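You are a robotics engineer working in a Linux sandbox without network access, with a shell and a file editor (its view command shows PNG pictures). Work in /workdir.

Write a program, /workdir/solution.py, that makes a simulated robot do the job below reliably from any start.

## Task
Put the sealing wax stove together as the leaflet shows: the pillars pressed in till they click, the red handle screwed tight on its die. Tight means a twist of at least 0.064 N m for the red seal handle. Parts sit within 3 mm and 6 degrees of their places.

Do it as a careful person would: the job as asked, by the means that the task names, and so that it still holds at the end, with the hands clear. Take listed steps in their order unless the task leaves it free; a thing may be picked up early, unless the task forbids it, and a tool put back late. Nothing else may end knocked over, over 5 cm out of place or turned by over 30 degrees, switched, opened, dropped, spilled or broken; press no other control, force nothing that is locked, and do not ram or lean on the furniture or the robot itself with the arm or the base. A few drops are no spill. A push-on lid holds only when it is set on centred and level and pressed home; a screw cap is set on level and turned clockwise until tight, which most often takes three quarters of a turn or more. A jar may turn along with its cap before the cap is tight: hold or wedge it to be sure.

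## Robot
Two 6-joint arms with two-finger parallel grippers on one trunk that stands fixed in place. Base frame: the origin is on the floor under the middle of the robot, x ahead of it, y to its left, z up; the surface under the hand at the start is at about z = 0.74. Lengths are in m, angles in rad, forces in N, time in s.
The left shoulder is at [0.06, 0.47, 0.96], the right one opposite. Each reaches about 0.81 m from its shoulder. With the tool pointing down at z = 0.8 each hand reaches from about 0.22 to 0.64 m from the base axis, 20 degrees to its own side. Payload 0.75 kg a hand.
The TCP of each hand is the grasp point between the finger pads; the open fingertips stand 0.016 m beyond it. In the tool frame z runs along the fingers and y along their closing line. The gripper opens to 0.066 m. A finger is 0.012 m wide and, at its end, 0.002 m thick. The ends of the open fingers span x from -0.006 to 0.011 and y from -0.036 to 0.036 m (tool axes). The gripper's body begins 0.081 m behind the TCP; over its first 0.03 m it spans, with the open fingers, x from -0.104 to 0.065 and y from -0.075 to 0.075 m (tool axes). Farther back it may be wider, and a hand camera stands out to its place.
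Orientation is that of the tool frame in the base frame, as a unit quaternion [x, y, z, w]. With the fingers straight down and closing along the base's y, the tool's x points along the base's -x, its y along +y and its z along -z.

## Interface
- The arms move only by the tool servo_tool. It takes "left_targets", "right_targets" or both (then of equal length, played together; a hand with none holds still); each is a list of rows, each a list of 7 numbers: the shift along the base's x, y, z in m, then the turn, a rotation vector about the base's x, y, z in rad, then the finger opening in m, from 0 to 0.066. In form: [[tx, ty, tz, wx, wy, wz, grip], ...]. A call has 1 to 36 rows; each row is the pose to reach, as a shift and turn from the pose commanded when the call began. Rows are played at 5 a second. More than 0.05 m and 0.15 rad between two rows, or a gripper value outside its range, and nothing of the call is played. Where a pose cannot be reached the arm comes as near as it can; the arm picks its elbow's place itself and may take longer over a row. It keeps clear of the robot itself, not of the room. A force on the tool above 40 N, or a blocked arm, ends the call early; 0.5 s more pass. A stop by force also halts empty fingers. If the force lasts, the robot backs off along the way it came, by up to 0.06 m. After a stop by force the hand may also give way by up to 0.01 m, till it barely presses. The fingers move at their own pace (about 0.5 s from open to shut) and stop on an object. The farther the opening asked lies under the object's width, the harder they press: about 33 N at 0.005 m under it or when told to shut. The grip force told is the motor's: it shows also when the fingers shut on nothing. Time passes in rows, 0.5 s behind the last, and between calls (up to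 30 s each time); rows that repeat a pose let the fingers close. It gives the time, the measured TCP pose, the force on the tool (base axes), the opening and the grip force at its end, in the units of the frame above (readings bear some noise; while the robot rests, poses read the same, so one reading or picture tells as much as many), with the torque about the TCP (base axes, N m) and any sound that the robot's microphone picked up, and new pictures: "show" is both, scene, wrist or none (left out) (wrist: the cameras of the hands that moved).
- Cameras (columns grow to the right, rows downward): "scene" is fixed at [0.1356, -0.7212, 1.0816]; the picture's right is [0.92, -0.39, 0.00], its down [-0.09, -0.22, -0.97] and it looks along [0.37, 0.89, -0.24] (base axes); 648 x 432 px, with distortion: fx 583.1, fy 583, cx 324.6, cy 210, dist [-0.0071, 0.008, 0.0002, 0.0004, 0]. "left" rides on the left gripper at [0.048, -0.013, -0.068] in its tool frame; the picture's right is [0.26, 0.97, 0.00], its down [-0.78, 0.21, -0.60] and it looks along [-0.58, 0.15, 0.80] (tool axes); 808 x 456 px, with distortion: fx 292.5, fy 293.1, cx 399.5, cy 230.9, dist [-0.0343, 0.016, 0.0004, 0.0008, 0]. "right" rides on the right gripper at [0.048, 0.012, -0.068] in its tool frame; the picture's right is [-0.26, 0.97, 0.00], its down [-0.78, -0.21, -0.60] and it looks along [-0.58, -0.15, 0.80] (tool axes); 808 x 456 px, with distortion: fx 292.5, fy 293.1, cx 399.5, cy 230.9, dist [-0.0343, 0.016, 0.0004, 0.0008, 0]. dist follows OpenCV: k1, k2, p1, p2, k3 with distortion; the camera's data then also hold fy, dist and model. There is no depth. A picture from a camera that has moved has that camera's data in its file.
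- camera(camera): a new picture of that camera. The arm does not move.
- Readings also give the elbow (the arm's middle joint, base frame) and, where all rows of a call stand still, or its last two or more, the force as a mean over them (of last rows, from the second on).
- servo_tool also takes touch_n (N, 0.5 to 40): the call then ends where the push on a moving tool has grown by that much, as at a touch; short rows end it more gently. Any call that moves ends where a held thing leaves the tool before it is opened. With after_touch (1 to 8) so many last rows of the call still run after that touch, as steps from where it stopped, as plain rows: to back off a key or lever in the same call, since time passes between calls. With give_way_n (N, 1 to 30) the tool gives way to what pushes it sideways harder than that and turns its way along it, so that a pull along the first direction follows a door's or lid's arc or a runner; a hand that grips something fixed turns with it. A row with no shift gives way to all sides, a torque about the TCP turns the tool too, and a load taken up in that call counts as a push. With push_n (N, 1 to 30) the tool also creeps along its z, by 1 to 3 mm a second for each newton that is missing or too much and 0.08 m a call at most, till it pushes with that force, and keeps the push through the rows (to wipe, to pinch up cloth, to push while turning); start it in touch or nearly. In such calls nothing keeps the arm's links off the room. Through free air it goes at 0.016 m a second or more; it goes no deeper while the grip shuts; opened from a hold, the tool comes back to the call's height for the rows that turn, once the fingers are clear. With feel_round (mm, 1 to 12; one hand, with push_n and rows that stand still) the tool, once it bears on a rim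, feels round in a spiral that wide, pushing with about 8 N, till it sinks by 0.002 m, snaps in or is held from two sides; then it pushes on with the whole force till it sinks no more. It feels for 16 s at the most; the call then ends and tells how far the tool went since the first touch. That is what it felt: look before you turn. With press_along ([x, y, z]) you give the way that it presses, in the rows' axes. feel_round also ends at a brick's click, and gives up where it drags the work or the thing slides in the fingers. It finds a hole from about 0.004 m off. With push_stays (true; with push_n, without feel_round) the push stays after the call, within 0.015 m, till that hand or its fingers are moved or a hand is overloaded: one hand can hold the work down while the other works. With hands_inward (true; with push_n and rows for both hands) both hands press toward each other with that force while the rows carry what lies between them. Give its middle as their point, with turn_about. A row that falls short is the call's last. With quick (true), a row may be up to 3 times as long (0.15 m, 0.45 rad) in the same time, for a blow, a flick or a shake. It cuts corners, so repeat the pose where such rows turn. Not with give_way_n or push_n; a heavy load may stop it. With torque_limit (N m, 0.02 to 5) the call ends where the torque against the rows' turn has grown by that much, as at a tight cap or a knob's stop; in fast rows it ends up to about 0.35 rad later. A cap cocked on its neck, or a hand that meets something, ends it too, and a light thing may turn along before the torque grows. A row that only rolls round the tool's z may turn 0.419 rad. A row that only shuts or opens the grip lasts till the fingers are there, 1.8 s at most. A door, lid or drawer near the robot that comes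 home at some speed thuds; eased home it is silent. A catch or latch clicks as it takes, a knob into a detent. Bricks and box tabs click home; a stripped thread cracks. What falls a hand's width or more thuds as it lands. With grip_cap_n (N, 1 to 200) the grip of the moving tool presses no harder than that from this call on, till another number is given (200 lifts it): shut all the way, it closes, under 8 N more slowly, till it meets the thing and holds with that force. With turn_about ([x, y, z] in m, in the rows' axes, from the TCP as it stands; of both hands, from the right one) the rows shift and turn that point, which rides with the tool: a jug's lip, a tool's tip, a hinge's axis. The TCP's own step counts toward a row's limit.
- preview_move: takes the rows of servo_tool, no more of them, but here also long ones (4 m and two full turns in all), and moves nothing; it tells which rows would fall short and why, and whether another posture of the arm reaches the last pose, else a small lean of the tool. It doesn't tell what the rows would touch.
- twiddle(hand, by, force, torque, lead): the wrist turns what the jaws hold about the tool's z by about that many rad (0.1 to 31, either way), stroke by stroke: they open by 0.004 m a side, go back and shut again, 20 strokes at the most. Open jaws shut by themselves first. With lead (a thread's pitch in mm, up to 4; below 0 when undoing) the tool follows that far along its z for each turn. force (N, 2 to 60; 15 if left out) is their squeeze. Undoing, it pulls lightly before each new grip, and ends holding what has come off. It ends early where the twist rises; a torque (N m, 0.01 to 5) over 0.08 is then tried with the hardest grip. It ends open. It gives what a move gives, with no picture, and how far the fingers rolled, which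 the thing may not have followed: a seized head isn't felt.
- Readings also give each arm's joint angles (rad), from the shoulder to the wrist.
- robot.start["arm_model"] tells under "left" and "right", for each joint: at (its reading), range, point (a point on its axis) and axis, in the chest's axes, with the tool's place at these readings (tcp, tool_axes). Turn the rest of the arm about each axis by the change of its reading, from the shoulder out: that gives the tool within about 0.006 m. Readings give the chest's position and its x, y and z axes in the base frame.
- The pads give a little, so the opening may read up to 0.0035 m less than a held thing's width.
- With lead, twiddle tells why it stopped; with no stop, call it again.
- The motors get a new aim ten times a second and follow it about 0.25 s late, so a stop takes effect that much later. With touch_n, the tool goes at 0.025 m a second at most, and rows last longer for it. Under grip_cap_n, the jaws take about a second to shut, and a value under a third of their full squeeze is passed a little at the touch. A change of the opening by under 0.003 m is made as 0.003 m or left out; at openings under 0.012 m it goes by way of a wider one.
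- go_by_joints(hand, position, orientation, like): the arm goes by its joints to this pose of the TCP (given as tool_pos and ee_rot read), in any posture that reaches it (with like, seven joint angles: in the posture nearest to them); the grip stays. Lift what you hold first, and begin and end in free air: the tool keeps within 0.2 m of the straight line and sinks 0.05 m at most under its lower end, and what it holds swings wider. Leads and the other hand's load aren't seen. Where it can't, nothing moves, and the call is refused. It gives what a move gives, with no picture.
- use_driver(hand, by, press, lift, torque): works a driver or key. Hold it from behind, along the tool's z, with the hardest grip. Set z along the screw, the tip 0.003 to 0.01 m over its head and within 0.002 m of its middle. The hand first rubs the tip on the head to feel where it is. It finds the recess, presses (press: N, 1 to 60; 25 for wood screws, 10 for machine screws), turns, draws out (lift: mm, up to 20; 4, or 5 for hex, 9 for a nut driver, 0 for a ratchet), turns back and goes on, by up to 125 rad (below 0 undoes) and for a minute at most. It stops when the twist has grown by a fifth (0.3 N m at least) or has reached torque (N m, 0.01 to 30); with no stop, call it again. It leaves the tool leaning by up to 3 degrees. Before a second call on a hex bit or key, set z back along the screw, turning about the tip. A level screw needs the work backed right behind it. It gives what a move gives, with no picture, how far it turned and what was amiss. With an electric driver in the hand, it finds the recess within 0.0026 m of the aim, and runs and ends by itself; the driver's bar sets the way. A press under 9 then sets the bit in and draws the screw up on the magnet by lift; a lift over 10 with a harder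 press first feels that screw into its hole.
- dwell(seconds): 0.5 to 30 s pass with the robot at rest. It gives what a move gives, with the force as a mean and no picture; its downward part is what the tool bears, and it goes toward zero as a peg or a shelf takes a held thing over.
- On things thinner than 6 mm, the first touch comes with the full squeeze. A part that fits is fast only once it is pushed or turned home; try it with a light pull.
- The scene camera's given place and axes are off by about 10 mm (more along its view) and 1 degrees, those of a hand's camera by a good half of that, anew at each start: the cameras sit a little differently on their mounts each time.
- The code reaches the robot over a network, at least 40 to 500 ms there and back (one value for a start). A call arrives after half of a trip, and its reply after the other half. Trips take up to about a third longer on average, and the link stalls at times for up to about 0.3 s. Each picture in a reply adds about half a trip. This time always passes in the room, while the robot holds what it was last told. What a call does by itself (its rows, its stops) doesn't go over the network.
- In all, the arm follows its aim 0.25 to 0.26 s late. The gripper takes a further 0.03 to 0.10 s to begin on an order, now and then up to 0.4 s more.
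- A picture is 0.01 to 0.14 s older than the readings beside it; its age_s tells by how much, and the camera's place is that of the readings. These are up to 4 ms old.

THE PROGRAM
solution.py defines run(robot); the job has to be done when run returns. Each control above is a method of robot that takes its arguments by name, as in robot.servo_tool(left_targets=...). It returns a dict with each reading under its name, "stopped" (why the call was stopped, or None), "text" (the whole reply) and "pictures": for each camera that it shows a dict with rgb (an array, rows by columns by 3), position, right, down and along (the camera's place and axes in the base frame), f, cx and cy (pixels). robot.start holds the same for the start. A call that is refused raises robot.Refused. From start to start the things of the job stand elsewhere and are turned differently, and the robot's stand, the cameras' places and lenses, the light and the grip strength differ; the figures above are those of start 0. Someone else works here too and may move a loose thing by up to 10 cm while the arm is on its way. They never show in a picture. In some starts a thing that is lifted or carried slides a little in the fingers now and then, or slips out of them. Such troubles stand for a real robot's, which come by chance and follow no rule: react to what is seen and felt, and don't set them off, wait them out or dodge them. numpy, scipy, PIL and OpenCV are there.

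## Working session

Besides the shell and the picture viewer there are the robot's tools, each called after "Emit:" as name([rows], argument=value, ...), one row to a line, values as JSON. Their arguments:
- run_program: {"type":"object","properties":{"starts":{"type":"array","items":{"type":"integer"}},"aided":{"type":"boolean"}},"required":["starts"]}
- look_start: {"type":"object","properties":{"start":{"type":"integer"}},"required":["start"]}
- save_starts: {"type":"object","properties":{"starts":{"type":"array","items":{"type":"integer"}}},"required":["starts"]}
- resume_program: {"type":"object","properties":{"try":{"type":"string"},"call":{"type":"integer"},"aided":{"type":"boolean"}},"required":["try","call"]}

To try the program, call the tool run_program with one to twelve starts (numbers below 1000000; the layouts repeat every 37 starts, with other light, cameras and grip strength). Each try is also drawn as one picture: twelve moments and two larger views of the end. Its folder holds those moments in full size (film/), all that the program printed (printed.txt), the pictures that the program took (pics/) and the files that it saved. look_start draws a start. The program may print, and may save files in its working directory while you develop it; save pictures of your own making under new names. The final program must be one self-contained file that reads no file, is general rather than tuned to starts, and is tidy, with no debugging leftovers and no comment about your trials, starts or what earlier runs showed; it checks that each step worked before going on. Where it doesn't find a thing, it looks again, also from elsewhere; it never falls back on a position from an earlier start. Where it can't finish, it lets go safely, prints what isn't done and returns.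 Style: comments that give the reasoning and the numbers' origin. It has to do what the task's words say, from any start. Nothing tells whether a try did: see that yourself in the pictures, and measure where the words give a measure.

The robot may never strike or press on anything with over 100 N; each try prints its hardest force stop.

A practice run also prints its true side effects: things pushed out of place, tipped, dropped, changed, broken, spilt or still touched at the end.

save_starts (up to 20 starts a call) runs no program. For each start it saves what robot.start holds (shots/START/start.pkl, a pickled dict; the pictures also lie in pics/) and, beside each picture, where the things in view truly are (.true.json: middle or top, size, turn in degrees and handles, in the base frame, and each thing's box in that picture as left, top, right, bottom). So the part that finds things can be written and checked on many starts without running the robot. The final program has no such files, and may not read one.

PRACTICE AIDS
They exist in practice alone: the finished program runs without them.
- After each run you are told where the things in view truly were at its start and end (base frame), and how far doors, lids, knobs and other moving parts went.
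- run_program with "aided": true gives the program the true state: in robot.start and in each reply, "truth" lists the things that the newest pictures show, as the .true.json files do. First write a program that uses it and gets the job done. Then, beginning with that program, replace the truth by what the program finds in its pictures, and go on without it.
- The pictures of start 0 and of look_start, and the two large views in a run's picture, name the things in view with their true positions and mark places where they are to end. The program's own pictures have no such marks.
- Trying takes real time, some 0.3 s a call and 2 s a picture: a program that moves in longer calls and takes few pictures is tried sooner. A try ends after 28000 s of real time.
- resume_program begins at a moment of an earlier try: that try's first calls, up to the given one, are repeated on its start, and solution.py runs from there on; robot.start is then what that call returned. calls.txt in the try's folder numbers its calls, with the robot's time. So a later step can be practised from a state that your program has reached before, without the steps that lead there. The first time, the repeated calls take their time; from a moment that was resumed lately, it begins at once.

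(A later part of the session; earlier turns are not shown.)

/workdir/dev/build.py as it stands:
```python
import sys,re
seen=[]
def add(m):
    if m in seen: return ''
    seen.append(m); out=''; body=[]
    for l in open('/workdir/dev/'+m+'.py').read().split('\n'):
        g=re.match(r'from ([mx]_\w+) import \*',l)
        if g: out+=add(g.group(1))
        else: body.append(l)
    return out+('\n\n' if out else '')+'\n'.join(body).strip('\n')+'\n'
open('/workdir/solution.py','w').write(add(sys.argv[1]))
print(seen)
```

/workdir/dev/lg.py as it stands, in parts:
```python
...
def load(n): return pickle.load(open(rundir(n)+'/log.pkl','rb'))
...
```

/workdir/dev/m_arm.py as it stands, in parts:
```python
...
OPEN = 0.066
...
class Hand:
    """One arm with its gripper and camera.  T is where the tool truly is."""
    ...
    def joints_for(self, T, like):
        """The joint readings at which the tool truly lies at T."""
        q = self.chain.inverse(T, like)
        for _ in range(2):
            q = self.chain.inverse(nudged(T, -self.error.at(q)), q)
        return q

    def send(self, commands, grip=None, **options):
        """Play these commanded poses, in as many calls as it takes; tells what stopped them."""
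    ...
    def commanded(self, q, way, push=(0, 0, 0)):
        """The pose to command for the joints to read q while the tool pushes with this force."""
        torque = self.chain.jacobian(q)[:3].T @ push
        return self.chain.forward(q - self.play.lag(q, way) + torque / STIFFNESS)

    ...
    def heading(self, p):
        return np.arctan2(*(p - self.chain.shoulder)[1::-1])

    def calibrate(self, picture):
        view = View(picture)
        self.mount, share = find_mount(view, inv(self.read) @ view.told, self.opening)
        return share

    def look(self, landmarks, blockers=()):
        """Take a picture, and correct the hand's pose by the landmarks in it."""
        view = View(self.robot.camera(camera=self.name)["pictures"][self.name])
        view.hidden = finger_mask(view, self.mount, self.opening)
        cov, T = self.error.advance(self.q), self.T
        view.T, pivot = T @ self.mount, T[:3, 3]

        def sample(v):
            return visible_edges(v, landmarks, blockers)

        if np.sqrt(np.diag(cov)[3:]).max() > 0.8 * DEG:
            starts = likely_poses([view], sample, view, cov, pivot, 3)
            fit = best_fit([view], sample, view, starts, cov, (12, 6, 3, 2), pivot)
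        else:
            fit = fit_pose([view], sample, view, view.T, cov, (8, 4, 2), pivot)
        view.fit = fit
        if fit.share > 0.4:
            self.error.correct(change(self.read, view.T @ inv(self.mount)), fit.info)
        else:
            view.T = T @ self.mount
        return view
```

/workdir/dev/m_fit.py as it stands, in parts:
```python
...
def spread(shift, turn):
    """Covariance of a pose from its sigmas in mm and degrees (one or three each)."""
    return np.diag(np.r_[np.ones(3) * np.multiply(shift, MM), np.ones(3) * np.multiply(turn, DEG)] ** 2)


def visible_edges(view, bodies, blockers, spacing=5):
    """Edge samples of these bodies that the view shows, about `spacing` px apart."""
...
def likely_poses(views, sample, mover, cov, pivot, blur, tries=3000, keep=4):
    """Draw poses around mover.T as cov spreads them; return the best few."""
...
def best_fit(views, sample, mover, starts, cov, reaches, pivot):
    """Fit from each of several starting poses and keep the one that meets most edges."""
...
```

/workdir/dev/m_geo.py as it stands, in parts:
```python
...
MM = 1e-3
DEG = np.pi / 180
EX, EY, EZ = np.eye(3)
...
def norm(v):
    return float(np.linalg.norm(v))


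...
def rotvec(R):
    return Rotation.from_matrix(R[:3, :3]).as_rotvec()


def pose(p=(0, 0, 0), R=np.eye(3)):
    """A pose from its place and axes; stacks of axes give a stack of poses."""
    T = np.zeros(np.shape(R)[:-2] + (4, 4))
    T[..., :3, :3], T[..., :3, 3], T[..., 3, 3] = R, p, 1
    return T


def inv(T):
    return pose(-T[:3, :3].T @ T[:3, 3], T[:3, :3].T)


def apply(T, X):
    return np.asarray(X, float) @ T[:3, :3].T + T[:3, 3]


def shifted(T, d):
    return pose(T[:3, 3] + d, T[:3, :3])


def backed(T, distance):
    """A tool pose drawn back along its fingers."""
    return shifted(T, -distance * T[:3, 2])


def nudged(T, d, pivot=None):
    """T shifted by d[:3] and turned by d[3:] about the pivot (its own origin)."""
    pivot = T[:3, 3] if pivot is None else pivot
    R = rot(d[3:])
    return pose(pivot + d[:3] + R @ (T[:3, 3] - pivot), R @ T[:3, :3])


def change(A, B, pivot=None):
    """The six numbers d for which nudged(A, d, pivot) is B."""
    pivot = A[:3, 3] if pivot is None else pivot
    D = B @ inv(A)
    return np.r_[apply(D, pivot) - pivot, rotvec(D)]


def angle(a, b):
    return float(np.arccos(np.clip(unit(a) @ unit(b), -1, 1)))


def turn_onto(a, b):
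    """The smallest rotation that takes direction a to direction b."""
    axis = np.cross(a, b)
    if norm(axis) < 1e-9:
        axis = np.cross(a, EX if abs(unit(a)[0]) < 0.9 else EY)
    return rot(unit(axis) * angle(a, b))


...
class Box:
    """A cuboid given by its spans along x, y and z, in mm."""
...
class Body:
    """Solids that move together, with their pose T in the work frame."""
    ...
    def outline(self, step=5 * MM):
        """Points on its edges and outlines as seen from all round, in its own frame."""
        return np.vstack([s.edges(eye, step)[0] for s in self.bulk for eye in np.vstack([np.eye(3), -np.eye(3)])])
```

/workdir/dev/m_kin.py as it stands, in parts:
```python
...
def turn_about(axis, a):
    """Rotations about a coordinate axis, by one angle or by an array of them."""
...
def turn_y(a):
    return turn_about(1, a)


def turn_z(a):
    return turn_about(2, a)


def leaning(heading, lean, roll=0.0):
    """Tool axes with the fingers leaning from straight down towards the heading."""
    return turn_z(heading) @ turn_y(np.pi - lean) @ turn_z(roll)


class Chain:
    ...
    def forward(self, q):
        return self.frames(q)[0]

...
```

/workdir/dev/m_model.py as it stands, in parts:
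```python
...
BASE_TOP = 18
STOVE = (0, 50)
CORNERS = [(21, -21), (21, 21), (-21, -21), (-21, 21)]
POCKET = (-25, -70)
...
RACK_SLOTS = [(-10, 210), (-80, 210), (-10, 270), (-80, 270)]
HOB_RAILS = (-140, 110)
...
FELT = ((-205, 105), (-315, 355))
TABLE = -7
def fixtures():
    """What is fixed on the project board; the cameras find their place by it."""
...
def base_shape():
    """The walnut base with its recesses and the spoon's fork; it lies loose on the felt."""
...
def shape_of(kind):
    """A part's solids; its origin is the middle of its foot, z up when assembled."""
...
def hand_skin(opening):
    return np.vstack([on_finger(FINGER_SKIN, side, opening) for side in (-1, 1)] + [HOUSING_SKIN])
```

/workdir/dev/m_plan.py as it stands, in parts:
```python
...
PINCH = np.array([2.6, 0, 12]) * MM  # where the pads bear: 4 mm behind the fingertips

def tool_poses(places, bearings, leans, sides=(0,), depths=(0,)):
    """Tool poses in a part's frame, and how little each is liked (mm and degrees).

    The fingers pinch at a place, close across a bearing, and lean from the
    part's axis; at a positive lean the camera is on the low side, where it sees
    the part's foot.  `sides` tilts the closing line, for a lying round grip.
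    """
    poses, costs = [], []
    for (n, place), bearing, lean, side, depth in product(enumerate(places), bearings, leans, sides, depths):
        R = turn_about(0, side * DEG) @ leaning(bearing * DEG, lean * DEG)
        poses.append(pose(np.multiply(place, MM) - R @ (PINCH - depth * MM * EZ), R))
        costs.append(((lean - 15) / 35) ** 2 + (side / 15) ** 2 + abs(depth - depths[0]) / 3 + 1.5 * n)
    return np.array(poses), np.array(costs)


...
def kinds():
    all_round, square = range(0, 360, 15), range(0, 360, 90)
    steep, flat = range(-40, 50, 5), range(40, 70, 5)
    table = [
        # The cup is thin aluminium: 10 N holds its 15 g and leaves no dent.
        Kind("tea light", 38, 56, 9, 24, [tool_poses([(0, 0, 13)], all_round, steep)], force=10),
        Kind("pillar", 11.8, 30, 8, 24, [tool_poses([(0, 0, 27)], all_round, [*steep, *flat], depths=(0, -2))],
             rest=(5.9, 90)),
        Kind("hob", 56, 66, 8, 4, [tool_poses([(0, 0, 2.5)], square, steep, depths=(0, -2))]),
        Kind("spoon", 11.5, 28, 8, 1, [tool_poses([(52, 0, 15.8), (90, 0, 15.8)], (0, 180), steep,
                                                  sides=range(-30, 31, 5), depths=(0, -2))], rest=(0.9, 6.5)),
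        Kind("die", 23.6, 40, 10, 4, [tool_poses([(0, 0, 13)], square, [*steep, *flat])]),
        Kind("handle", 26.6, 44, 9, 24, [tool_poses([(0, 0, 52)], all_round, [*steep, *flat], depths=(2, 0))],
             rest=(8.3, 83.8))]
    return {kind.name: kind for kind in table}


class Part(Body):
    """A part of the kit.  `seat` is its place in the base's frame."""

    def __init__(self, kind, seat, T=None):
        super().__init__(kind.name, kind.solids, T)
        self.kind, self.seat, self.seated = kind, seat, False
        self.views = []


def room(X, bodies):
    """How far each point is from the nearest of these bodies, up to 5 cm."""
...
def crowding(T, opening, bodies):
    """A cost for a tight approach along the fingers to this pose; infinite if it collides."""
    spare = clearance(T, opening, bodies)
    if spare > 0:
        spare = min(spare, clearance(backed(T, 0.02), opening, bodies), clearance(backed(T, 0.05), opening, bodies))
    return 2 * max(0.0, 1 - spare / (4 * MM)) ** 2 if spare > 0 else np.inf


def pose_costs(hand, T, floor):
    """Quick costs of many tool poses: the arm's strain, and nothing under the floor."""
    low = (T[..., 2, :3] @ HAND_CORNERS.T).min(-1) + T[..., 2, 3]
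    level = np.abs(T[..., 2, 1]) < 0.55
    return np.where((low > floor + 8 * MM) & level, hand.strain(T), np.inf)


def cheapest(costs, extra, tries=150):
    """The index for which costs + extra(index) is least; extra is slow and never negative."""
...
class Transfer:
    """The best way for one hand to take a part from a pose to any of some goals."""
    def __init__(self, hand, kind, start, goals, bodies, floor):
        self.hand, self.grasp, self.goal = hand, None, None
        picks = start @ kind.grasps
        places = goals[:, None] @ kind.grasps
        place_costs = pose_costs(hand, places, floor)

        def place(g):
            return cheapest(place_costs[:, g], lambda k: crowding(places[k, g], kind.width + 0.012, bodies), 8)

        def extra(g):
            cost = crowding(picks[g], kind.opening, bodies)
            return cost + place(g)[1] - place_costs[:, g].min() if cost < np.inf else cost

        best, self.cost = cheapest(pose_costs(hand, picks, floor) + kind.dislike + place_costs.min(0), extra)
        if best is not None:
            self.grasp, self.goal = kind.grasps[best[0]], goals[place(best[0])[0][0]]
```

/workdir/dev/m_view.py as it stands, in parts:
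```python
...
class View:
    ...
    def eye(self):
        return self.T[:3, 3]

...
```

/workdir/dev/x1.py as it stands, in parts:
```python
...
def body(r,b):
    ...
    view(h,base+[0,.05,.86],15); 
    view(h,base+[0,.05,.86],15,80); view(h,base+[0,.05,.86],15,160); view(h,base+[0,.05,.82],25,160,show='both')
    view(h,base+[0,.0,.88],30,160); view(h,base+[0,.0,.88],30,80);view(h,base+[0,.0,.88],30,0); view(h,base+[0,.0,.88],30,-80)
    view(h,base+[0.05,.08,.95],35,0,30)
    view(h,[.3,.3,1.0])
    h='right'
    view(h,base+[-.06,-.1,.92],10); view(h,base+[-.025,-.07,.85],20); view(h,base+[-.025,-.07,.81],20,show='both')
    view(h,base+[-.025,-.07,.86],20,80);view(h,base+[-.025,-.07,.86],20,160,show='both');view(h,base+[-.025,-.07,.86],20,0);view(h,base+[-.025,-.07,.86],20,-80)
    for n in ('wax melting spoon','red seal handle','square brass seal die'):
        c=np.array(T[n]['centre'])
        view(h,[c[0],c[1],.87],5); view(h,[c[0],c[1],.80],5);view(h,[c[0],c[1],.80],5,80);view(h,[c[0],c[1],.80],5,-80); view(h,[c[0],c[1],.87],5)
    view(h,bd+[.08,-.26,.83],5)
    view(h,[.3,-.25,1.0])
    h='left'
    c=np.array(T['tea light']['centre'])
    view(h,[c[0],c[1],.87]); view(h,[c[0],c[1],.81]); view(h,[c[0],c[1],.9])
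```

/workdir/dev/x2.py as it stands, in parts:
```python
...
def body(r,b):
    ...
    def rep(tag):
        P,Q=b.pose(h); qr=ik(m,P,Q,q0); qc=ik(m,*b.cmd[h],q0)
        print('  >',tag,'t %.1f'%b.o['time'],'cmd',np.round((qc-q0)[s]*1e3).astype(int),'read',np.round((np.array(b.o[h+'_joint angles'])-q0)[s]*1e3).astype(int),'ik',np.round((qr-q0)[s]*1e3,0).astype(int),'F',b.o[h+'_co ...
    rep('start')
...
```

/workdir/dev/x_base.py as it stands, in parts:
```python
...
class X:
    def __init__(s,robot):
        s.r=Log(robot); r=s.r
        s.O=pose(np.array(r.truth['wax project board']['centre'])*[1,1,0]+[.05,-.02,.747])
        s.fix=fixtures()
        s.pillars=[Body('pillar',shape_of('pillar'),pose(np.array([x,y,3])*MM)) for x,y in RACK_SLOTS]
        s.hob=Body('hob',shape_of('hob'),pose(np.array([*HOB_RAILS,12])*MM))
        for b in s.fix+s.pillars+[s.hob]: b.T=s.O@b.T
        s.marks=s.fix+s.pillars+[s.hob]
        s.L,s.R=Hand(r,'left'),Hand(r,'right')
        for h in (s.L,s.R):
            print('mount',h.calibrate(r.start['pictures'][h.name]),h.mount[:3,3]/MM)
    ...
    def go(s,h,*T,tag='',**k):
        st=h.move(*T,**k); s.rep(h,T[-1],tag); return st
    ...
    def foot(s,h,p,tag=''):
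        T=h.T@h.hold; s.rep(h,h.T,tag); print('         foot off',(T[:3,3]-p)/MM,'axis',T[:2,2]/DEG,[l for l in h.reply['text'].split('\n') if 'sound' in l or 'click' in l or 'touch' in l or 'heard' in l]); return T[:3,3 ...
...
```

```bash
cd /workdir/dev; python - <<'EOF'
s=open('m_plan.py').read()
a=s.index('def tool_poses('); b=s.index('class Part(')
s=s[:a]+'''def pinches(place, width, bearings, leans, sides=(0,), depths=(0,), dislike=0.0):
    """Tool poses in a part's frame, their widths, and how little each is liked.

    The fingers pinch at a place (mm), close across a bearing, and lean from the
    part's axis; at a positive lean the camera is on the low side, where it sees
    the part's foot.  `sides` tilts the closing line, for a lying round grip.
    """
    poses, costs = [], []
    for bearing, lean, side, depth in product(bearings, leans, sides, depths):
        R = turn_about(0, side * DEG) @ leaning(bearing * DEG, lean * DEG)
        poses.append(pose(np.multiply(place, MM) - R @ (PINCH - depth * MM * EZ), R))
        costs.append(dislike + ((lean - 15) / 35) ** 2 + (side / 15) ** 2 + abs(depth - depths[0]) / 3)
    return np.array(poses), np.full(len(poses), width * MM), np.array(costs)


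def gape(width):
    """The opening that goes round a thing with 9 mm to spare on each side."""
    return min(width + 18 * MM, OPEN)


class Kind:
    """What goes for all parts of one kind; lengths are given in mm."""

    def __init__(self, name, entry, drop, turns, grasps, rest=(0, 0), force=200):
        self.name, self.force, self.solids = name, force, shape_of(name)
        # How far above its seat it meets its fit, and how far above it is let go.
        self.entry, self.drop = entry * MM, drop * MM
        # The turns about its axis that leave it looking the same.
        self.turns = pose(R=turn_z(np.arange(turns) * 2 * np.pi / turns))
        self.grasps, self.widths, self.dislike = (np.concatenate(a) for a in zip(*grasps))
        # How it lies on a flat top when left alone: its origin's height, and its tilt.
        self.rest = pose(rest[0] * MM * EZ, turn_y(rest[1] * DEG))
        self.points = Body(name, self.solids).outline()


def kinds():
    all_round, square = range(0, 360, 15), range(0, 360, 90)
    steep, any_lean = range(-40, 50, 5), range(-40, 70, 5)
    spoon = [pinches((x, 0, 15.8), 11.3, (0, 180), steep, range(-30, 31, 5), (0, -2), dislike)
             for x, dislike in ((52, 0), (90, 1.5))]
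    table = [
        # The cup is thin aluminium: 10 N holds its 15 g and leaves no dent.
        Kind("tea light", 9, 4.5, 24, [pinches((0, 0, 13), 38, all_round, steep)], force=10),
        Kind("pillar", 8, 2, 24, [pinches((0, 0, 27), 11.8, all_round, any_lean, depths=(0, -2))], rest=(5.9, 90)),
        Kind("hob", 8, 1, 4, [pinches((0, 0, 2.5), 56, square, steep, depths=(0, -2))]),
        Kind("spoon", 8, 1, 1, spoon, rest=(0.9, 6.5)),
        Kind("die", 10, 5.5, 4, [pinches((0, 0, 13), 23.6, square, any_lean),
                                 pinches((0, 0, 24.5), 7.9, all_round, range(10, 50, 5), dislike=3)]),
        Kind("handle", 9, 6, 24, [pinches((0, 0, 52), 26.4, all_round, any_lean, depths=(2, 0))], rest=(8.3, 83.8))]
    return {kind.name: kind for kind in table}


'''+s[b:]
s=s.replace("self.hand, self.grasp, self.goal = hand, None, None","self.hand, self.start = hand, start")
s=s.replace("crowding(places[k, g], kind.width + 0.012, bodies), 8)","crowding(places[k, g], kind.widths[g] + 0.010, bodies), 6)")
s=s.replace("crowding(picks[g], kind.opening, bodies)","crowding(picks[g], gape(kind.widths[g]), bodies)")
s=s.replace("self.grasp, self.goal = kind.grasps[best[0]], goals[place(best[0])[0][0]]","self.grasp, self.width = kind.grasps[best[0]], kind.widths[best[0]]")
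open('m_plan.py','w').write(s)
EOF
cat > m_scene.py <<'EOF'
from m_plan import *
# ------------------------------------------------------- where everything is

def refit(body, views, blockers, cov, search=False):
    """Fit a body to these views, with cov for how far it may be from where it is thought."""
    def sample(view):
        return visible_edges(view, [body], blockers, 3)

    pivot = body.middle
    starts = likely_poses(views, sample, body, cov, pivot, 2.5, 1500) if search else [body.T]
    return best_fit(views, sample, body, starts, cov, (10, 5, 3, 2), pivot)


class Scene:
    """The board, the base and the parts, all in the robot's base frame."""

    def __init__(self, work):
        self.work, self.floor = work, work[2, 3] + TABLE * MM
        self.fixed = fixtures()
        for body in self.fixed:
            body.T = work
        self.ground = Body("ground", [Box((-900, 900), (-900, 900), (-99, TABLE)), Box(*FELT, (-99, 0))], work)
        self.base = Body("base", base_shape(), work)
        self.leaflet = None
        kind = kinds()

        def at(x, y, z, turn=0.0):
            return pose(np.multiply((x, y, z), MM), turn_z(turn))

        sx, sy = STOVE
        self.tea_light = Part(kind["tea light"], at(sx, sy, 9))
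        self.pillars = [Part(kind["pillar"], at(sx + x, sy + y, BASE_TOP - 8), work @ at(*slot, 3))
                        for (x, y), slot in zip(CORNERS, RACK_SLOTS)]
        self.hob = Part(kind["hob"], at(sx, sy, 62), work @ at(*HOB_RAILS, 12))
        self.spoon = Part(kind["spoon"], at(sx, sy, 58, -np.pi / 2))
        self.die = Part(kind["die"], at(*POCKET, 8))
        self.handle = Part(kind["handle"], at(*POCKET, 8 + 17.7))
        self.parts = [self.tea_light, *self.pillars, self.hob, self.spoon, self.die, self.handle]

    def things(self, but=None):
        """All that stands on the ground, as far as its place is known."""
        bodies = self.fixed[1:] + [self.base, self.leaflet] + [p for p in self.parts if p.known]
        return [b for b in bodies if b is not None and b is not but]

    def obstacles(self, but=None):
        return [self.ground] + self.things(but)

    def level(self, T):
        """The pose on the felt with the place and heading of T."""
        T = inv(self.work) @ T
        return self.work @ pose((*T[:2, 3], 0), turn_z(np.arctan2(T[1, 0], T[0, 0])))

    def follow_base(self, view):
        """Refit the base: it may have been nudged, and the fits go by how it looks from here."""
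        base, before = self.base, self.base.T
        for search, cov in ((False, spread((3, 3, 1.5), (0.4, 0.4, 1))), (True, spread((10, 10, 1.5), (0.4, 0.4, 4)))):
            base.T = self.level(before)
            fit = refit(base, [view], self.things(base), cov, search)
            if fit.count < 60 or fit.share > 0.5:
                break
        view.base_fit = fit
        if fit.count < 60 or fit.share <= 0.5:
            base.T = before
            return False
        for part in self.parts:
            if part.seated:
                part.T = base.T @ inv(before) @ part.T
        return True
EOF
python - <<'EOF'
s=open('/workdir/dev/m_plan.py').read()
s=s.replace("self.kind, self.seat, self.seated = kind, seat, False\n","self.kind, self.seat = kind, seat\n        self.known, self.seated = T is not None, False\n")
open('/workdir/dev/m_plan.py','w').write(s)
s=open('/workdir/dev/m_arm.py').read()
s=s.replace("        if fit.share > 0.4:\n","        if fit.share > 0.4 and fit.count > 20:\n")
s=s.replace("""        else:
            view.T = T @ self.mount
        return view""","""        view.T = self.T @ self.mount
        return view""")
open('/workdir/dev/m_arm.py','w').write(s)
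EOF
cat > m_work.py <<'EOF'
from m_scene import *
# ------------------------------------------------- taking and setting parts

class Trouble(Exception):
    """A step didn't go as it should; the text says what was seen or felt."""


class Worker:
    """The two hands at work in the scene."""

    def __init__(self, robot):
        self.robot = robot
        self.hands = [Hand(robot, "left"), Hand(robot, "right")]
        self.scene, self.busy = None, None

    # ---- looking

    def look(self, hand):
        """A new picture, by which the hand, the base and a held part are placed anew."""
        scene, part = self.scene, hand.held
        if part:
            part.T = hand.T @ hand.hold
        view = hand.look(scene.fixed, scene.things())
        if part:
            self.look_in_hand(hand, view)
        view.shows_base = scene.follow_base(view)
        return view

    def look_in_hand(self, hand, view):
        """Parts slide along the pads and swivel about the closing line, but hardly otherwise."""
        part, turn = hand.held, np.kron(np.eye(2), hand.T[:3, :3])
        for search, cov in ((False, spread((2, 0.7, 2), (1.5, 4, 2))), (True, spread((5, 0.7, 5), (2, 14, 4)))):
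            part.T = hand.T @ hand.hold
            view.held_fit = refit(part, [view], self.scene.things(part), turn @ cov @ turn.T, search)
            if view.held_fit.share > 0.45:
                hand.hold = inv(hand.T) @ part.T
                return
        part.T = hand.T @ hand.hold

    def sight(self, hand, part):
        """Look at a part that isn't held; tells whether it is about where it was thought."""
        view, before = self.look(hand), part.T
        for search, cov in ((False, spread(3, 5)), (True, spread((8, 8, 3), (8, 8, 15)))):
            part.T = before
            view.part_fit = fit = refit(part, [view], self.scene.things(part), cov, search)
            if fit.count > 30 and fit.share > 0.45:
                return True
        part.T = before
        return False

    # ---- going about

    def park_pose(self, hand):
        side = np.sign(hand.chain.shoulder[1])
        return pose(hand.chain.shoulder + (0.2, -0.12 * side, 0.03), leaning(-0.55 * side, 0.1))

    def way_is_free(self, hand, stops):
        """Whether hand and load keep 25 mm from all things, or less only near the two ends."""
        X = hand_skin(hand.opening)[::3]
        if hand.held:
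            X = np.vstack([X, apply(hand.hold, hand.held.kind.points[::3])])
        bodies = self.scene.obstacles(hand.held)
        path = np.vstack([np.linspace(a, b, 2 + int(np.abs(b - a).max() / 0.05)) for a, b in zip(stops, stops[1:])])
        clouds = [apply(nudged(hand.chain.forward(q), hand.error.at(q)), X) for q in path]
        ends = [(cloud, room(cloud, bodies).min()) for cloud in (clouds[0], clouds[-1])]
        for cloud in clouds:
            need = min(0.7 * gap - 1 * MM + 0.2 * norm(cloud[0] - end[0]) for end, gap in ends)
            if room(cloud, bodies).min() < min(need, 0.025):
                return False
        return True

    def travel(self, hand, T):
        """Swing to a pose, rising at the shoulder no more than it takes to pass over things."""
        if self.busy not in (None, hand):
            other, self.busy = self.busy, None
            self.travel(other, self.park_pose(other))
        self.busy = hand
        goal, up = hand.joints_for(T, np.zeros(6)), -np.eye(6)[1]
        park = hand.joints_for(self.park_pose(hand), np.zeros(6))
        rises = [(0, 0), (0.07, 0), (0, 0.07), (0.07, 0.07), (0.15, 0), (0, 0.15), (0.15, 0.15), (0.25, 0.25)]
        for detour, (first, last) in product(([], [park]), rises):
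            stops = [hand.q + first * up] * (first > 0) + detour + [goal + last * up] * (last > 0) + [goal]
            if self.way_is_free(hand, [hand.q] + stops):
                break
        for q in stops:
            hand.swing(q)
            self.check(hand)

    def check(self, hand):
        """Raise Trouble if the last move was cut short or the held part is gone."""
        if hand.held and hand.opening < 0.5 * hand.held_width:
            hand.held.known, hand.held = False, None
            raise Trouble("the part slipped out of the fingers")
        if hand.reply["stopped"]:
            raise Trouble(hand.reply["stopped"])

    def move(self, hand, *waypoints, **options):
        hand.move(*waypoints, **options)
        self.check(hand)

    # ---- taking

    def plan(self, part, start, goals):
        bodies = self.scene.obstacles(part)
        plans = [Transfer(hand, part.kind, start, goals, bodies, self.scene.floor) for hand in self.hands]
        return min(plans, key=lambda plan: plan.cost)

    def pick(self, part, plan):
        """Close in on a part, looking twice on the way; False if it isn't where it was."""
        hand, grasp = plan.hand, plan.grasp
        if abs(hand.grip - gape(plan.width)) > 3 * MM:
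            hand.squeeze(gape(plan.width))
        self.travel(hand, backed(part.T @ grasp, 0.07))
        for back, slack in ((0.022, 0.015), (0.0, 0.008)):
            before = part.T
            if not self.sight(hand, part):
                part.known = False
                return False
            if norm(change(before @ grasp, part.T @ grasp) * (1, 1, 1, .05, .05, .05)) > slack:
                return False
            self.move(hand, backed(part.T @ grasp, back), step=0.025 if back else 0.012)
        self.close_on(hand, part, grasp, plan.width)
        return True

    def close_on(self, hand, part, grasp, width):
        hand.squeeze(0, part.kind.force)
        # The pads give, so the opening reads up to 3.5 mm under the width.
        if not -4.5 * MM < hand.opening - width < 3 * MM:
            found = hand.opening
            self.let_go(hand, gape(width))
            raise Trouble("the fingers shut to %.1f mm on the %s" % (found / MM, part.name))
        # Closing centres the part between the pads and squares it to them.
        hold, pinch = inv(hand.T) @ part.T, apply(grasp, PINCH)
        square = rotvec(turn_onto(hold[:3, :3] @ grasp[:3, 1], EY))
        hand.hold = nudged(hold, np.r_[-apply(hold, pinch)[1] * EY, square], apply(hold, pinch))
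        hand.held, hand.held_width, part.seated = part, width, False

    def lift(self, hand):
        T = hand.T
        self.move(hand, shifted(T, 0.012 * EZ), shifted(T, 0.04 * EZ), step=0.014, hold=0)

    def let_go(self, hand, opening, back=0.04):
        if hand.held:
            hand.held.T, hand.held = hand.T @ hand.hold, None
        hand.squeeze(opening)
        if back:
            hand.move(backed(hand.T, back), step=0.02, hold=0)

    # ---- setting

    def choose_turn(self, hand, goals):
        """Which of these equal goals suits the part as it now sits in the hand."""
        poses, bodies = goals @ inv(hand.hold), self.scene.obstacles(hand.held)
        best, _ = cheapest(pose_costs(hand, poses, self.scene.floor),
                           lambda k: crowding(poses[k], hand.held_width + 0.008, bodies), 12)
        if best is None:
            raise Trouble("the %s can't be set as it sits in the fingers" % hand.held.name)
        return best[0]

    def miss(self, part):
        """The part's offset from its seat, in the base's frame, and its tilt."""
        T = inv(self.scene.base.T) @ part.T
        return T[:3, 3] - part.seat[:3, 3], angle(T[:3, 2], EZ)

    def seat_goals(self, part):
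        return self.scene.base.T @ shifted(part.seat, part.kind.drop * EZ) @ part.kind.turns

    def lower_in(self, hand, part):
        """Bring the held part over its seat and feel it in.

        The arm lands a millimetre or so off, about the play of these fits.  A
        part that lands on the rim tells by how much, and the next try aims off by that.
        """
        kind, base, aim = part.kind, self.scene.base, np.zeros(3)
        seat = part.seat @ kind.turns[self.choose_turn(hand, self.seat_goals(part))]

        def over(height):
            return base.T @ shifted(seat, aim + (kind.entry + height * MM) * EZ) @ inv(hand.hold)

        self.travel(hand, over(25))
        self.look(hand)
        self.move(hand, over(5), step=0.01)
        self.look(hand)
        for _ in range(10):
            self.move(hand, over(3), over(-4.5), step=0.003, free=False)
            self.look(hand)
            off, tilt = self.miss(part)
            if off[2] < kind.entry - 2 * MM and tilt < 6 * DEG:
                if off[2] > kind.drop + 1.5 * MM:
                    self.move(hand, over((kind.drop - kind.entry) / MM), step=0.003, free=False)
                return
            aim = np.clip(aim - 0.7 * off * (1, 1, 0), -4 * MM, 4 * MM)
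        raise Trouble("the %s didn't go into its place" % part.name)

    def press_home(self, hand, pillar):
        """Hold a standing pillar upright by its spigot and press on its shoulder till it clicks."""
        R = hand.T[:3, :3]
        corner = np.array([6.8 if R[2, 0] < 0 else -1.5, 0, 16]) * MM

        def on_shoulder(height):
            return pose(apply(self.scene.base.T @ pillar.seat, (52 + height) * MM * EZ) - R @ corner, R)

        self.move(hand, backed(on_shoulder(3), 0.008), step=0.015)
        self.look(hand)
        self.move(hand, on_shoulder(2.5), step=0.004)
        hand.squeeze(0)
        clicked = False
        if 3 * MM < hand.opening < 7 * MM:
            q, force = hand.joints_for(on_shoulder(0), hand.q), 0
            way = np.sign(q - hand.q)
            # The soft joints press the harder the farther the command lies beyond the touch.
            for more in (12, 19, 25, 31):
                stopped = hand.send([hand.commanded(q, way, -f * EZ) for f in ((force + more) / 2, more, more)])
                clicked, force = "snap" in hand.reply.get("heard", ""), more
                if clicked or stopped:
                    break
            if not stopped:
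                hand.send([hand.commanded(q, way * k, -force / 2 * k * EZ) for k in (1, 0)])
        self.let_go(hand, 0.018, 0.025)
        return clicked
EOF
cat > x_run.py <<'EOF'
from m_work import *
import pickle, time, sys, types, os, traceback
U6=np.repeat([MM,DEG],3)
np.set_printoptions(precision=1,suppress=True,linewidth=190)
class Log:
    def __init__(s, robot):
        s.r=robot; s.rec=[]; s.Refused=robot.Refused; s.start=robot.start; s.base=0
        s.rec.append(('start',{},s.pack(robot.start),{}))
        s.truth={}; s.things=[]; s.t=0; s.note(robot.start)
    def note(s,o):
        s.last=o; s.t=o.get('time',s.t)
        if o.get('truth'):
            s.things=o['truth']
            for t in o['truth']: s.truth[t['name']]=t
    def pack(s,o):
        o=dict(o)
        if 'pictures' in o:
            P={}
            for c,p in o['pictures'].items():
                p=dict(p); p.pop('rgb'); P[c]=p
            o['pictures']=P
        for c in ('left','right','scene'): o.pop(c,None)
        return o
    def tag(s,**k): s.rec[-1][3].update(k)
    @property
    def n(s): return len(s.rec)-1+s.base
    def __getattr__(s,n):
        if n.startswith('__'): raise AttributeError(n)
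        f=getattr(s.r,n)
        def g(**k):
            o=f(**k); s.rec.append((n,k,s.pack(o),{})); s.note(o)
            if o.get('heard') or o.get('stopped'): print(s.n,'   !!',o.get('heard'),o.get('stopped'))
            return o
        return g
    def save(s): pickle.dump((s.base,s.rec),open('log.pkl','wb'))
def register():
    m=types.ModuleType('sol'); m.__dict__.update(globals()); sys.modules['sol']=m
    for v in list(globals().values()):
        if isinstance(v,type) and v.__module__==Body.__module__ and v is not Body: v.__module__='sol'
    Body.__module__='sol'
def checkpoint(w,step):
    r=w.robot; w.robot=None; keep=[(p,p.views) for p in w.scene.parts]
    for p,v in keep: p.views=[]
    for h in w.hands: h.robot=None; h.reply=r.pack(h.reply)
    pickle.dump((w,step,r.n),open('ck_%03d.pkl'%r.n,'wb')); w.robot=r
    for p,v in keep: p.views=v
    for h in w.hands: h.robot=r
    print('--- step',step,'call',r.n,'t',r.t)
def W_(w,p): return apply(inv(w.scene.work),p)/MM
def spy():
    look,move,swing,squeeze,sight=Worker.look,Hand.follow,Hand.swing,Hand.squeeze,Worker.sight
    def fs(f): return '%d/%.2f'%(f.count,f.share)
    def near(w,part):
        c=[t for t in w.robot.things if part.name.split()[0] in t['name']]
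        if not c: return ''
        t=min(c,key=lambda t:norm(t['centre']-part.middle)); return 'true %s t%s y%s'%(W_(w,t['centre']),t['tilt'],t['yaw'])
    def desc(w,p): return '%s foot %s axis %s yaw %.0f %s'%(p.name,W_(w,p.T[:3,3]),p.T[:3,2]/DEG,np.arctan2(p.T[1,0],p.T[0,0])/DEG,near(w,p))
    def l(w,h):
        T=h.T; hold=h.hold; v=look(w,h); r=w.robot
        r.tag(cam=v.T,tool=h.T,hand=h.name,mount=h.mount,opening=h.opening,base=w.scene.base.T,work=w.scene.work,parts=[(p.name,p.T,p.known) for p in w.scene.parts])
        print(r.n,'look',fs(v.fit),'inn',change(T,h.T)/U6,'base',fs(v.base_fit),change(w.scene.work,w.scene.base.T)/U6)
        if h.held: print('     held',fs(v.held_fit),'slid',change(hold,h.hold,PINCH)/U6,'miss',w.miss(h.held)[0]/MM,'%.1f'%(w.miss(h.held)[1]/DEG),near(w,h.held))
        w.last_view=v; return v
    def s(w,h,p):
        T=p.T; ok=sight(w,h,p); w.robot.tag(parts=[(p.name,p.T,p.known) for p in w.scene.parts])
        print('     sight',ok,fs(w.last_view.part_fit),'moved',change(T,p.T,p.middle)/U6,desc(w,p)); w.last_view=None; return ok
    def rep(h,tag,q):
        want=nudged(h.chain.forward(q),h.error.at(q))
        print(h.robot.n,tag,h.name[0],'t%.1f'%h.robot.t,'off',change(want,h.T)/U6,'F',h.reply[h.name+'_contact_force'],'g%.1f'%(h.opening/MM),'q',h.q)
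    def m(h,path,*a,**k): st=move(h,path,*a,**k); rep(h,'move',path[-1]); return st
    def sw(h,q): swing(h,q); rep(h,'swing',q)
    def sq(h,*a,**k): q=h.q; squeeze(h,*a,**k); rep(h,'grip',q)
    Worker.look,Hand.follow,Hand.swing,Hand.squeeze,Worker.sight=l,m,sw,sq,s
def from_truth(w,part,name):
    t=w.robot.truth[name]; k=part.kind; c=np.array(t['centre'])
    mid={'tea light':(0,0,10.5),'die':(0,0,13.5),'handle':(0,0,34),'spoon':(45,0,11)}[part.name]
    def put(yaw):
        R=turn_z(yaw)@k.rest[:3,:3]; return pose(c-R@np.multiply(mid,MM),R)
    part.T=put(t['yaw']*DEG); part.known=True
    if part.name=='handle':
        h=w.hands[1]; R=leaning(h.heading(c),.3); w.travel(h,backed(pose(c,R),.09)); v=w.look(h); best=[]
        for a in range(24):
            part.T=put(a*15*DEG); f=refit(part,[v],[],spread(3,6)); best.append((f.share,a,part.T))
        part.T=max(best)[2]; print('handle',max(best)[:2])
def run(robot):
    register(); spy(); r=Log(robot); t0=time.time()
    try:
        if RESUME:
            w,step,r.base=pickle.load(open(RESUME,'rb')); w.robot=r
            for h in w.hands: h.robot=r
            K=kinds()
            for p in w.scene.parts: p.kind=K[p.name]; p.solids=p.kind.solids; p.bulk=[s for s in p.solids if s.span>0]
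        else:
            w=Worker(r); step=0
            for h in w.hands: print('mount %.2f'%h.calibrate(r.start['pictures'][h.name]))
            w.scene=Scene(pose(np.array(r.truth['wax project board']['centre'])*[1,1,0]+[.05,-.02,.747]))
            for h in w.hands[::-1]:
                p=apply(w.scene.work,[-.16,.17 if h.name=='left' else -.15,.2]); h.swing(h.joints_for(pose(p,leaning(h.heading(p),.1)),np.zeros(6))); w.look(h)
            w.busy=w.hands[0]; h=w.hands[1]; h.swing(h.joints_for(w.park_pose(h),np.zeros(6)))
            sc=w.scene
            for p,n in ((sc.tea_light,'tea light'),(sc.spoon,'wax melting spoon'),(sc.die,'square brass seal die'),(sc.handle,'red seal handle')): from_truth(w,p,n)
        for k in range(step,len(STEPS)):
            w.last_view=None; checkpoint(w,k); STEPS[k](w)
    except Exception: traceback.print_exc(file=sys.stdout)
    finally: r.save(); print('real',time.time()-t0)
def put(w,part):
    for _ in range(3):
        plan=w.plan(part,part.T,w.seat_goals(part)); print('plan',part.name,plan.hand.name,plan.cost)
        if w.pick(part,plan): break
    h=plan.hand; w.lift(h); w.look(h); w.lower_in(h,part); return h
def simple(name):
    def f(w):
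        part=getattr(w.scene,name); h=put(w,part); w.let_go(h,h.held_width+.01); part.T=shifted(part.T,-w.miss(part)[0][2]*EZ); w.sight(h,part); part.seated=True; print('RESULT',name,w.miss(part)[0]/MM,w.miss(part)[1]/DEG)
    return f
def pillar(k):
    def f(w):
        part=w.scene.pillars[k]; h=put(w,part); w.let_go(h,.022,0); part.T=w.scene.base.T@part.seat; part.seated=True; print('RESULT click',w.press_home(h,part))
    return f
EOF
cat > x_6.py <<'EOF'
from x_run import *
RESUME=None
def handle(w):
    part=w.scene.handle; h=put(w,part)
STEPS=[simple('die'),handle]
EOF
python build.py x_6; ls /workdir/runs/008_start5/pics | head -5; cat /workdir/runs/008_start5/pics/*062*.json | head -c 900
```

```text
['x_6', 'x_run', 'm_work', 'm_scene', 'm_plan', 'm_arm', 'm_kin', 'm_fit', 'm_model', 'm_view', 'm_geo']
000_left.json
000_left.png
000_right.json
000_right.png
000_scene.jsoncat: '/workdir/runs/008_start5/pics/*062*.json': No such file or directory
```

Emit:
run_program(starts=[2,5], aided=true)

```text
start 2: the program ran to its end; ended at 37 s after 30 calls; force stops 0; side effects: none; picture: runs/009_start2/film.png
truly, at the start (base frame, m): tea light middle [0.334, 0.283, 0.757], turned -111.0 degrees; copper hob plate middle [0.365, 0.14, 0.761], turned -90.0 degrees; wax melting spoon middle [0.387, -0.244, 0.754], turned 64.0 degrees; square brass seal die middle [0.474, -0.199, 0.76], turned -25.0 degrees; brass pillar middle [0.425, 0.24, 0.78], turned 90.0 degrees; brass pillar middle [0.425, 0.3, 0.78], turned 90.0 degrees; brass pillar middle [0.495, 0.24, 0.78], turned 90.0 degrees; brass pillar middle [0.495, 0.3, 0.78], turned 90.0 degrees; red seal handle middle [0.387, -0.019, 0.759], turned 67.0 degrees; wax project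 board middle [0.455, 0.05, 0.75], turned -90.0 degrees; walnut stove base middle [0.505, 0.03, 0.784], turned -90.0 degrees
truly, at the end (base frame, m): tea light middle [0.334, 0.283, 0.757], turned -111.0 degrees; copper hob plate middle [0.365, 0.14, 0.761], turned -90.0 degrees; wax melting spoon middle [0.387, -0.244, 0.754], turned 64.0 degrees; square brass seal die middle [0.48, -0.04, 0.768], turned 0.0 degrees; brass pillar middle [0.425, 0.24, 0.78], turned 90.0 degrees; brass pillar middle [0.425, 0.3, 0.78], turned 90.0 degrees; brass pillar middle [0.495, 0.24, 0.78], turned 90.0 degrees; brass pillar middle [0.495, 0.3, 0.78], turned 90.0 degrees; red seal handle middle [0.387, -0.019, 0.759], turned 68.0 degrees; wax project board middle [0.455, 0.05, 0.75], turned -90.0 degrees
 -0.1 -0.1 -0.1]
     held 115/0.54 slid [-0.4 -0.1  0.6 -0.1 -0.5 -0. ] miss [0.2 0.3 4.8] 0.4 true [-25. -70.  27.] t1 y0.0
25 grip r t30.8 off [-0.1 -0.2 -1.1 -0.1  0.1  0.2] F [5.3, 3.9, 2.1] g33.1 q [ 0.7  1.   0.9  0.2  1.1 -0.9]
26 move r t32.2 off [ 1.1  0.6  5.2  0.1 -0.3 -0. ] F [16.9, 15.5, -4.4] g33.1 q [ 0.7  0.9  1.   0.2  1.1 -0.9]
27 look 169/0.98 inn [-0.4  0.  -0.3 -0.   0.   0. ] base 759/0.75 [-0.3  0.9  0.3 -0.1  0.  -0.1]
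     sight True 121/0.66 moved [-0.2 -0.7 -0.5 -3.9 -0.1  0.4] die foot [-25.3 -69.7   8.1] axis [-0.1  3.6 57.2] yaw 0 true [-25. -70.  21.] t0 y0.0
RESULT die [ 0.1 -0.7 -0.4] 3.4559663306137756
--- step 1 call 27 t 32.2
plan handle left 0.5645613282084709
28 grip l t34.0 off [-1.8  2.3 -1.6  0.2  0.2  0.3] F [-0.5, 0.6, -2.8] g44.1 q [-0.6 -0.5  2.3  0.   1.2 -0. ]
29 swing r t36.6 off [-0.9  0.1 -0.5  0.3  0.1  0.1] F [6.4, 4.6, 1.6] g33.1 q [ 0.5 -0.5  2.3  0.   1.2  0. ]
Traceback (most recent call last):
  File "solution.py", line 1546, in run
    w.last_view=None; checkpoint(w,k); STEPS[k](w)
                                       ~~~~~~~~^^^
  File "solution.py", line 1566, in handle
    part=w.scene.handle; h=put(w,part)
                           ~~~^^^^^^^^
  File "solution.py", line 1552, in put
    if w.pick(part,plan): break
       ~~~~~~^^^^^^^^^^^
  File "solution.py", line 1335, in pick
    self.travel(hand, backed(part.T @ grasp, 0.07))
    ~~~~~~~~~~~^^^^^^^^^^^^^^^^^^^^^^^^^^^^^^^^^^^^
  File "solution.py", line 1308, in travel
    hand.swing(q)
    ~~~~~~~~~~^^^
  File "solution.py", line 1514, in sw
    def sw(h,q): swing(h,q); rep(h,'swing',q)
                 ~~~~~^^^^^
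  File "solution.py", line 981, in swing
    self.take_in(self.robot.go_by_joints(
                 ~~~~~~~~~~~~~~~~~~~~~~~^
  File "solution.py", line 1474, in g
    o=f(**k); s.rec.append((n,k,s.pack(o),{})); s.note(o)
Refused: it found no way there; nothing moved
real 68.57145619392395

start 5: the program ran to its end; ended at 46 s after 38 calls; force stops 0; side effects: wax handle is still touched; picture: runs/009_start5/film.png
truly, at the start (base frame, m): tea light middle [0.301, 0.262, 0.757], turned -123.0 degrees; copper hob plate middle [0.365, 0.14, 0.761], turned -90.0 degrees; wax melting spoon middle [0.335, -0.137, 0.754], turned -40.0 degrees; square brass seal die middle [0.393, -0.042, 0.76], turned 50.0 degrees; brass pillar middle [0.425, 0.24, 0.78], turned 90.0 degrees; brass pillar middle [0.425, 0.3, 0.78], turned 90.0 degrees; brass pillar middle [0.495, 0.24, 0.78], turned 90.0 degrees; brass pillar middle [0.495, 0.3, 0.78], turned 90.0 degrees; red seal handle middle [0.602, -0.126, 0.759], turned 149.0 degrees; wax project board middle [0.455, 0.05, 0.75], turned -90.0 degrees; walnut stove base middle [0.505, 0.03, 0.784], turned -90.0 degrees
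truly, at the end (base frame, m): tea light middle [0.301, 0.262, 0.757], turned -122.0 degrees; copper hob plate middle [0.365, 0.14, 0.761], turned -90.0 degrees; wax melting spoon middle [0.335, -0.137, 0.754], turned -40.0 degrees; square brass seal die middle [0.481, -0.039, 0.768], turned 90.0 degrees; brass pillar middle [0.425, 0.24, 0.78], turned 90.0 degrees; brass pillar middle [0.425, 0.3, 0.78], turned 90.0 degrees; brass pillar middle [0.495, 0.24, 0.78], turned 90.0 degrees; brass pillar middle [0.495, 0.3, 0.78], turned 90.0 degrees; red seal handle middle [0.613, -0.123, 0.846], turned 154.0 degrees; walnut stove base middle [0.505, 0.03, 0.784], turned -90.0 degrees; wax project board middle [0.455, 0.05, 0.75], turned -90.0 degrees; wax stove leaflet middle [0.793, 0.105, 0.873], turned -102.0 degrees
inn [-0.   0.1 -0.1  0.   0.1 -0.1] base 201/0.84 [ 0.8  0.2  2.2  0.5  0.3 -0.3]
     sight True 218/0.59 moved [ 0.4  0.   0.5 -0.8  0.3  0.4] handle foot [ 101.  -124.1    9.9] axis [ -7.4 -55.9  10.1] yaw -101 true [  96. -156.   12.] t83 y152.0
33 move r t41.2 off [ 1.5  0.6  0.2 -0.  -0.2  0.1] F [-15.7, -5.5, 4.5] g44.3 q [0.3 1.1 1.  0.9 0.9 1.5]
34 grip r t42.4 off [ 1.4  0.  -0.3 -0.2 -0.  -0.1] F [-18.6, -6.3, 4.7] g26.1 q [0.3 1.1 1.  0.9 0.9 1.5]
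35 move r t44.0 off [ 0.   0.1  0.5 -0.1 -0.1  0.1] F [19.1, 7.2, -8.8] g25.9 q [0.3 1.  1.  0.8 1.  1.5]
36 look 83/0.86 inn [ 0.3 -0.6  0.3 -0.1 -0.1 -0. ] base 263/0.85 [ 0.4 -0.   0.2  0.3  0.1 -0.2]
     held 195/0.77 slid [-1.3 -0.2  3.3  0.5  2.1 -0.5] miss [128.4 -52.6  23.8] 81.5 true [  99. -156.   53.] t83 y139.0
37 swing r t45.7 off [-0.   0.5  1.5  0.3 -0.1  0.2] F [10.6, 3.1, -6.7] g25.9 q [0.3 0.9 1.  0.8 1.  1.5]
Traceback (most recent call last):
  File "solution.py", line 1546, in run
    w.last_view=None; checkpoint(w,k); STEPS[k](w)
                                       ~~~~~~~~^^^
  File "solution.py", line 1566, in handle
    part=w.scene.handle; h=put(w,part)
                           ~~~^^^^^^^^
  File "solution.py", line 1553, in put
    h=plan.hand; w.lift(h); w.look(h); w.lower_in(h,part); return h
                                       ~~~~~~~~~~^^^^^^^^
  File "solution.py", line 1402, in lower_in
    self.travel(hand, over(25))
    ~~~~~~~~~~~^^^^^^^^^^^^^^^^
  File "solution.py", line 1308, in travel
    hand.swing(q)
    ~~~~~~~~~~^^^
  File "solution.py", line 1514, in sw
    def sw(h,q): swing(h,q); rep(h,'swing',q)
                 ~~~~~^^^^^
  File "solution.py", line 981, in swing
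    self.take_in(self.robot.go_by_joints(
                 ~~~~~~~~~~~~~~~~~~~~~~~^
  File "solution.py", line 1474, in g
    o=f(**k); s.rec.append((n,k,s.pack(o),{})); s.note(o)
Refused: it found no way there; nothing moved
real 91.52132153511047
```

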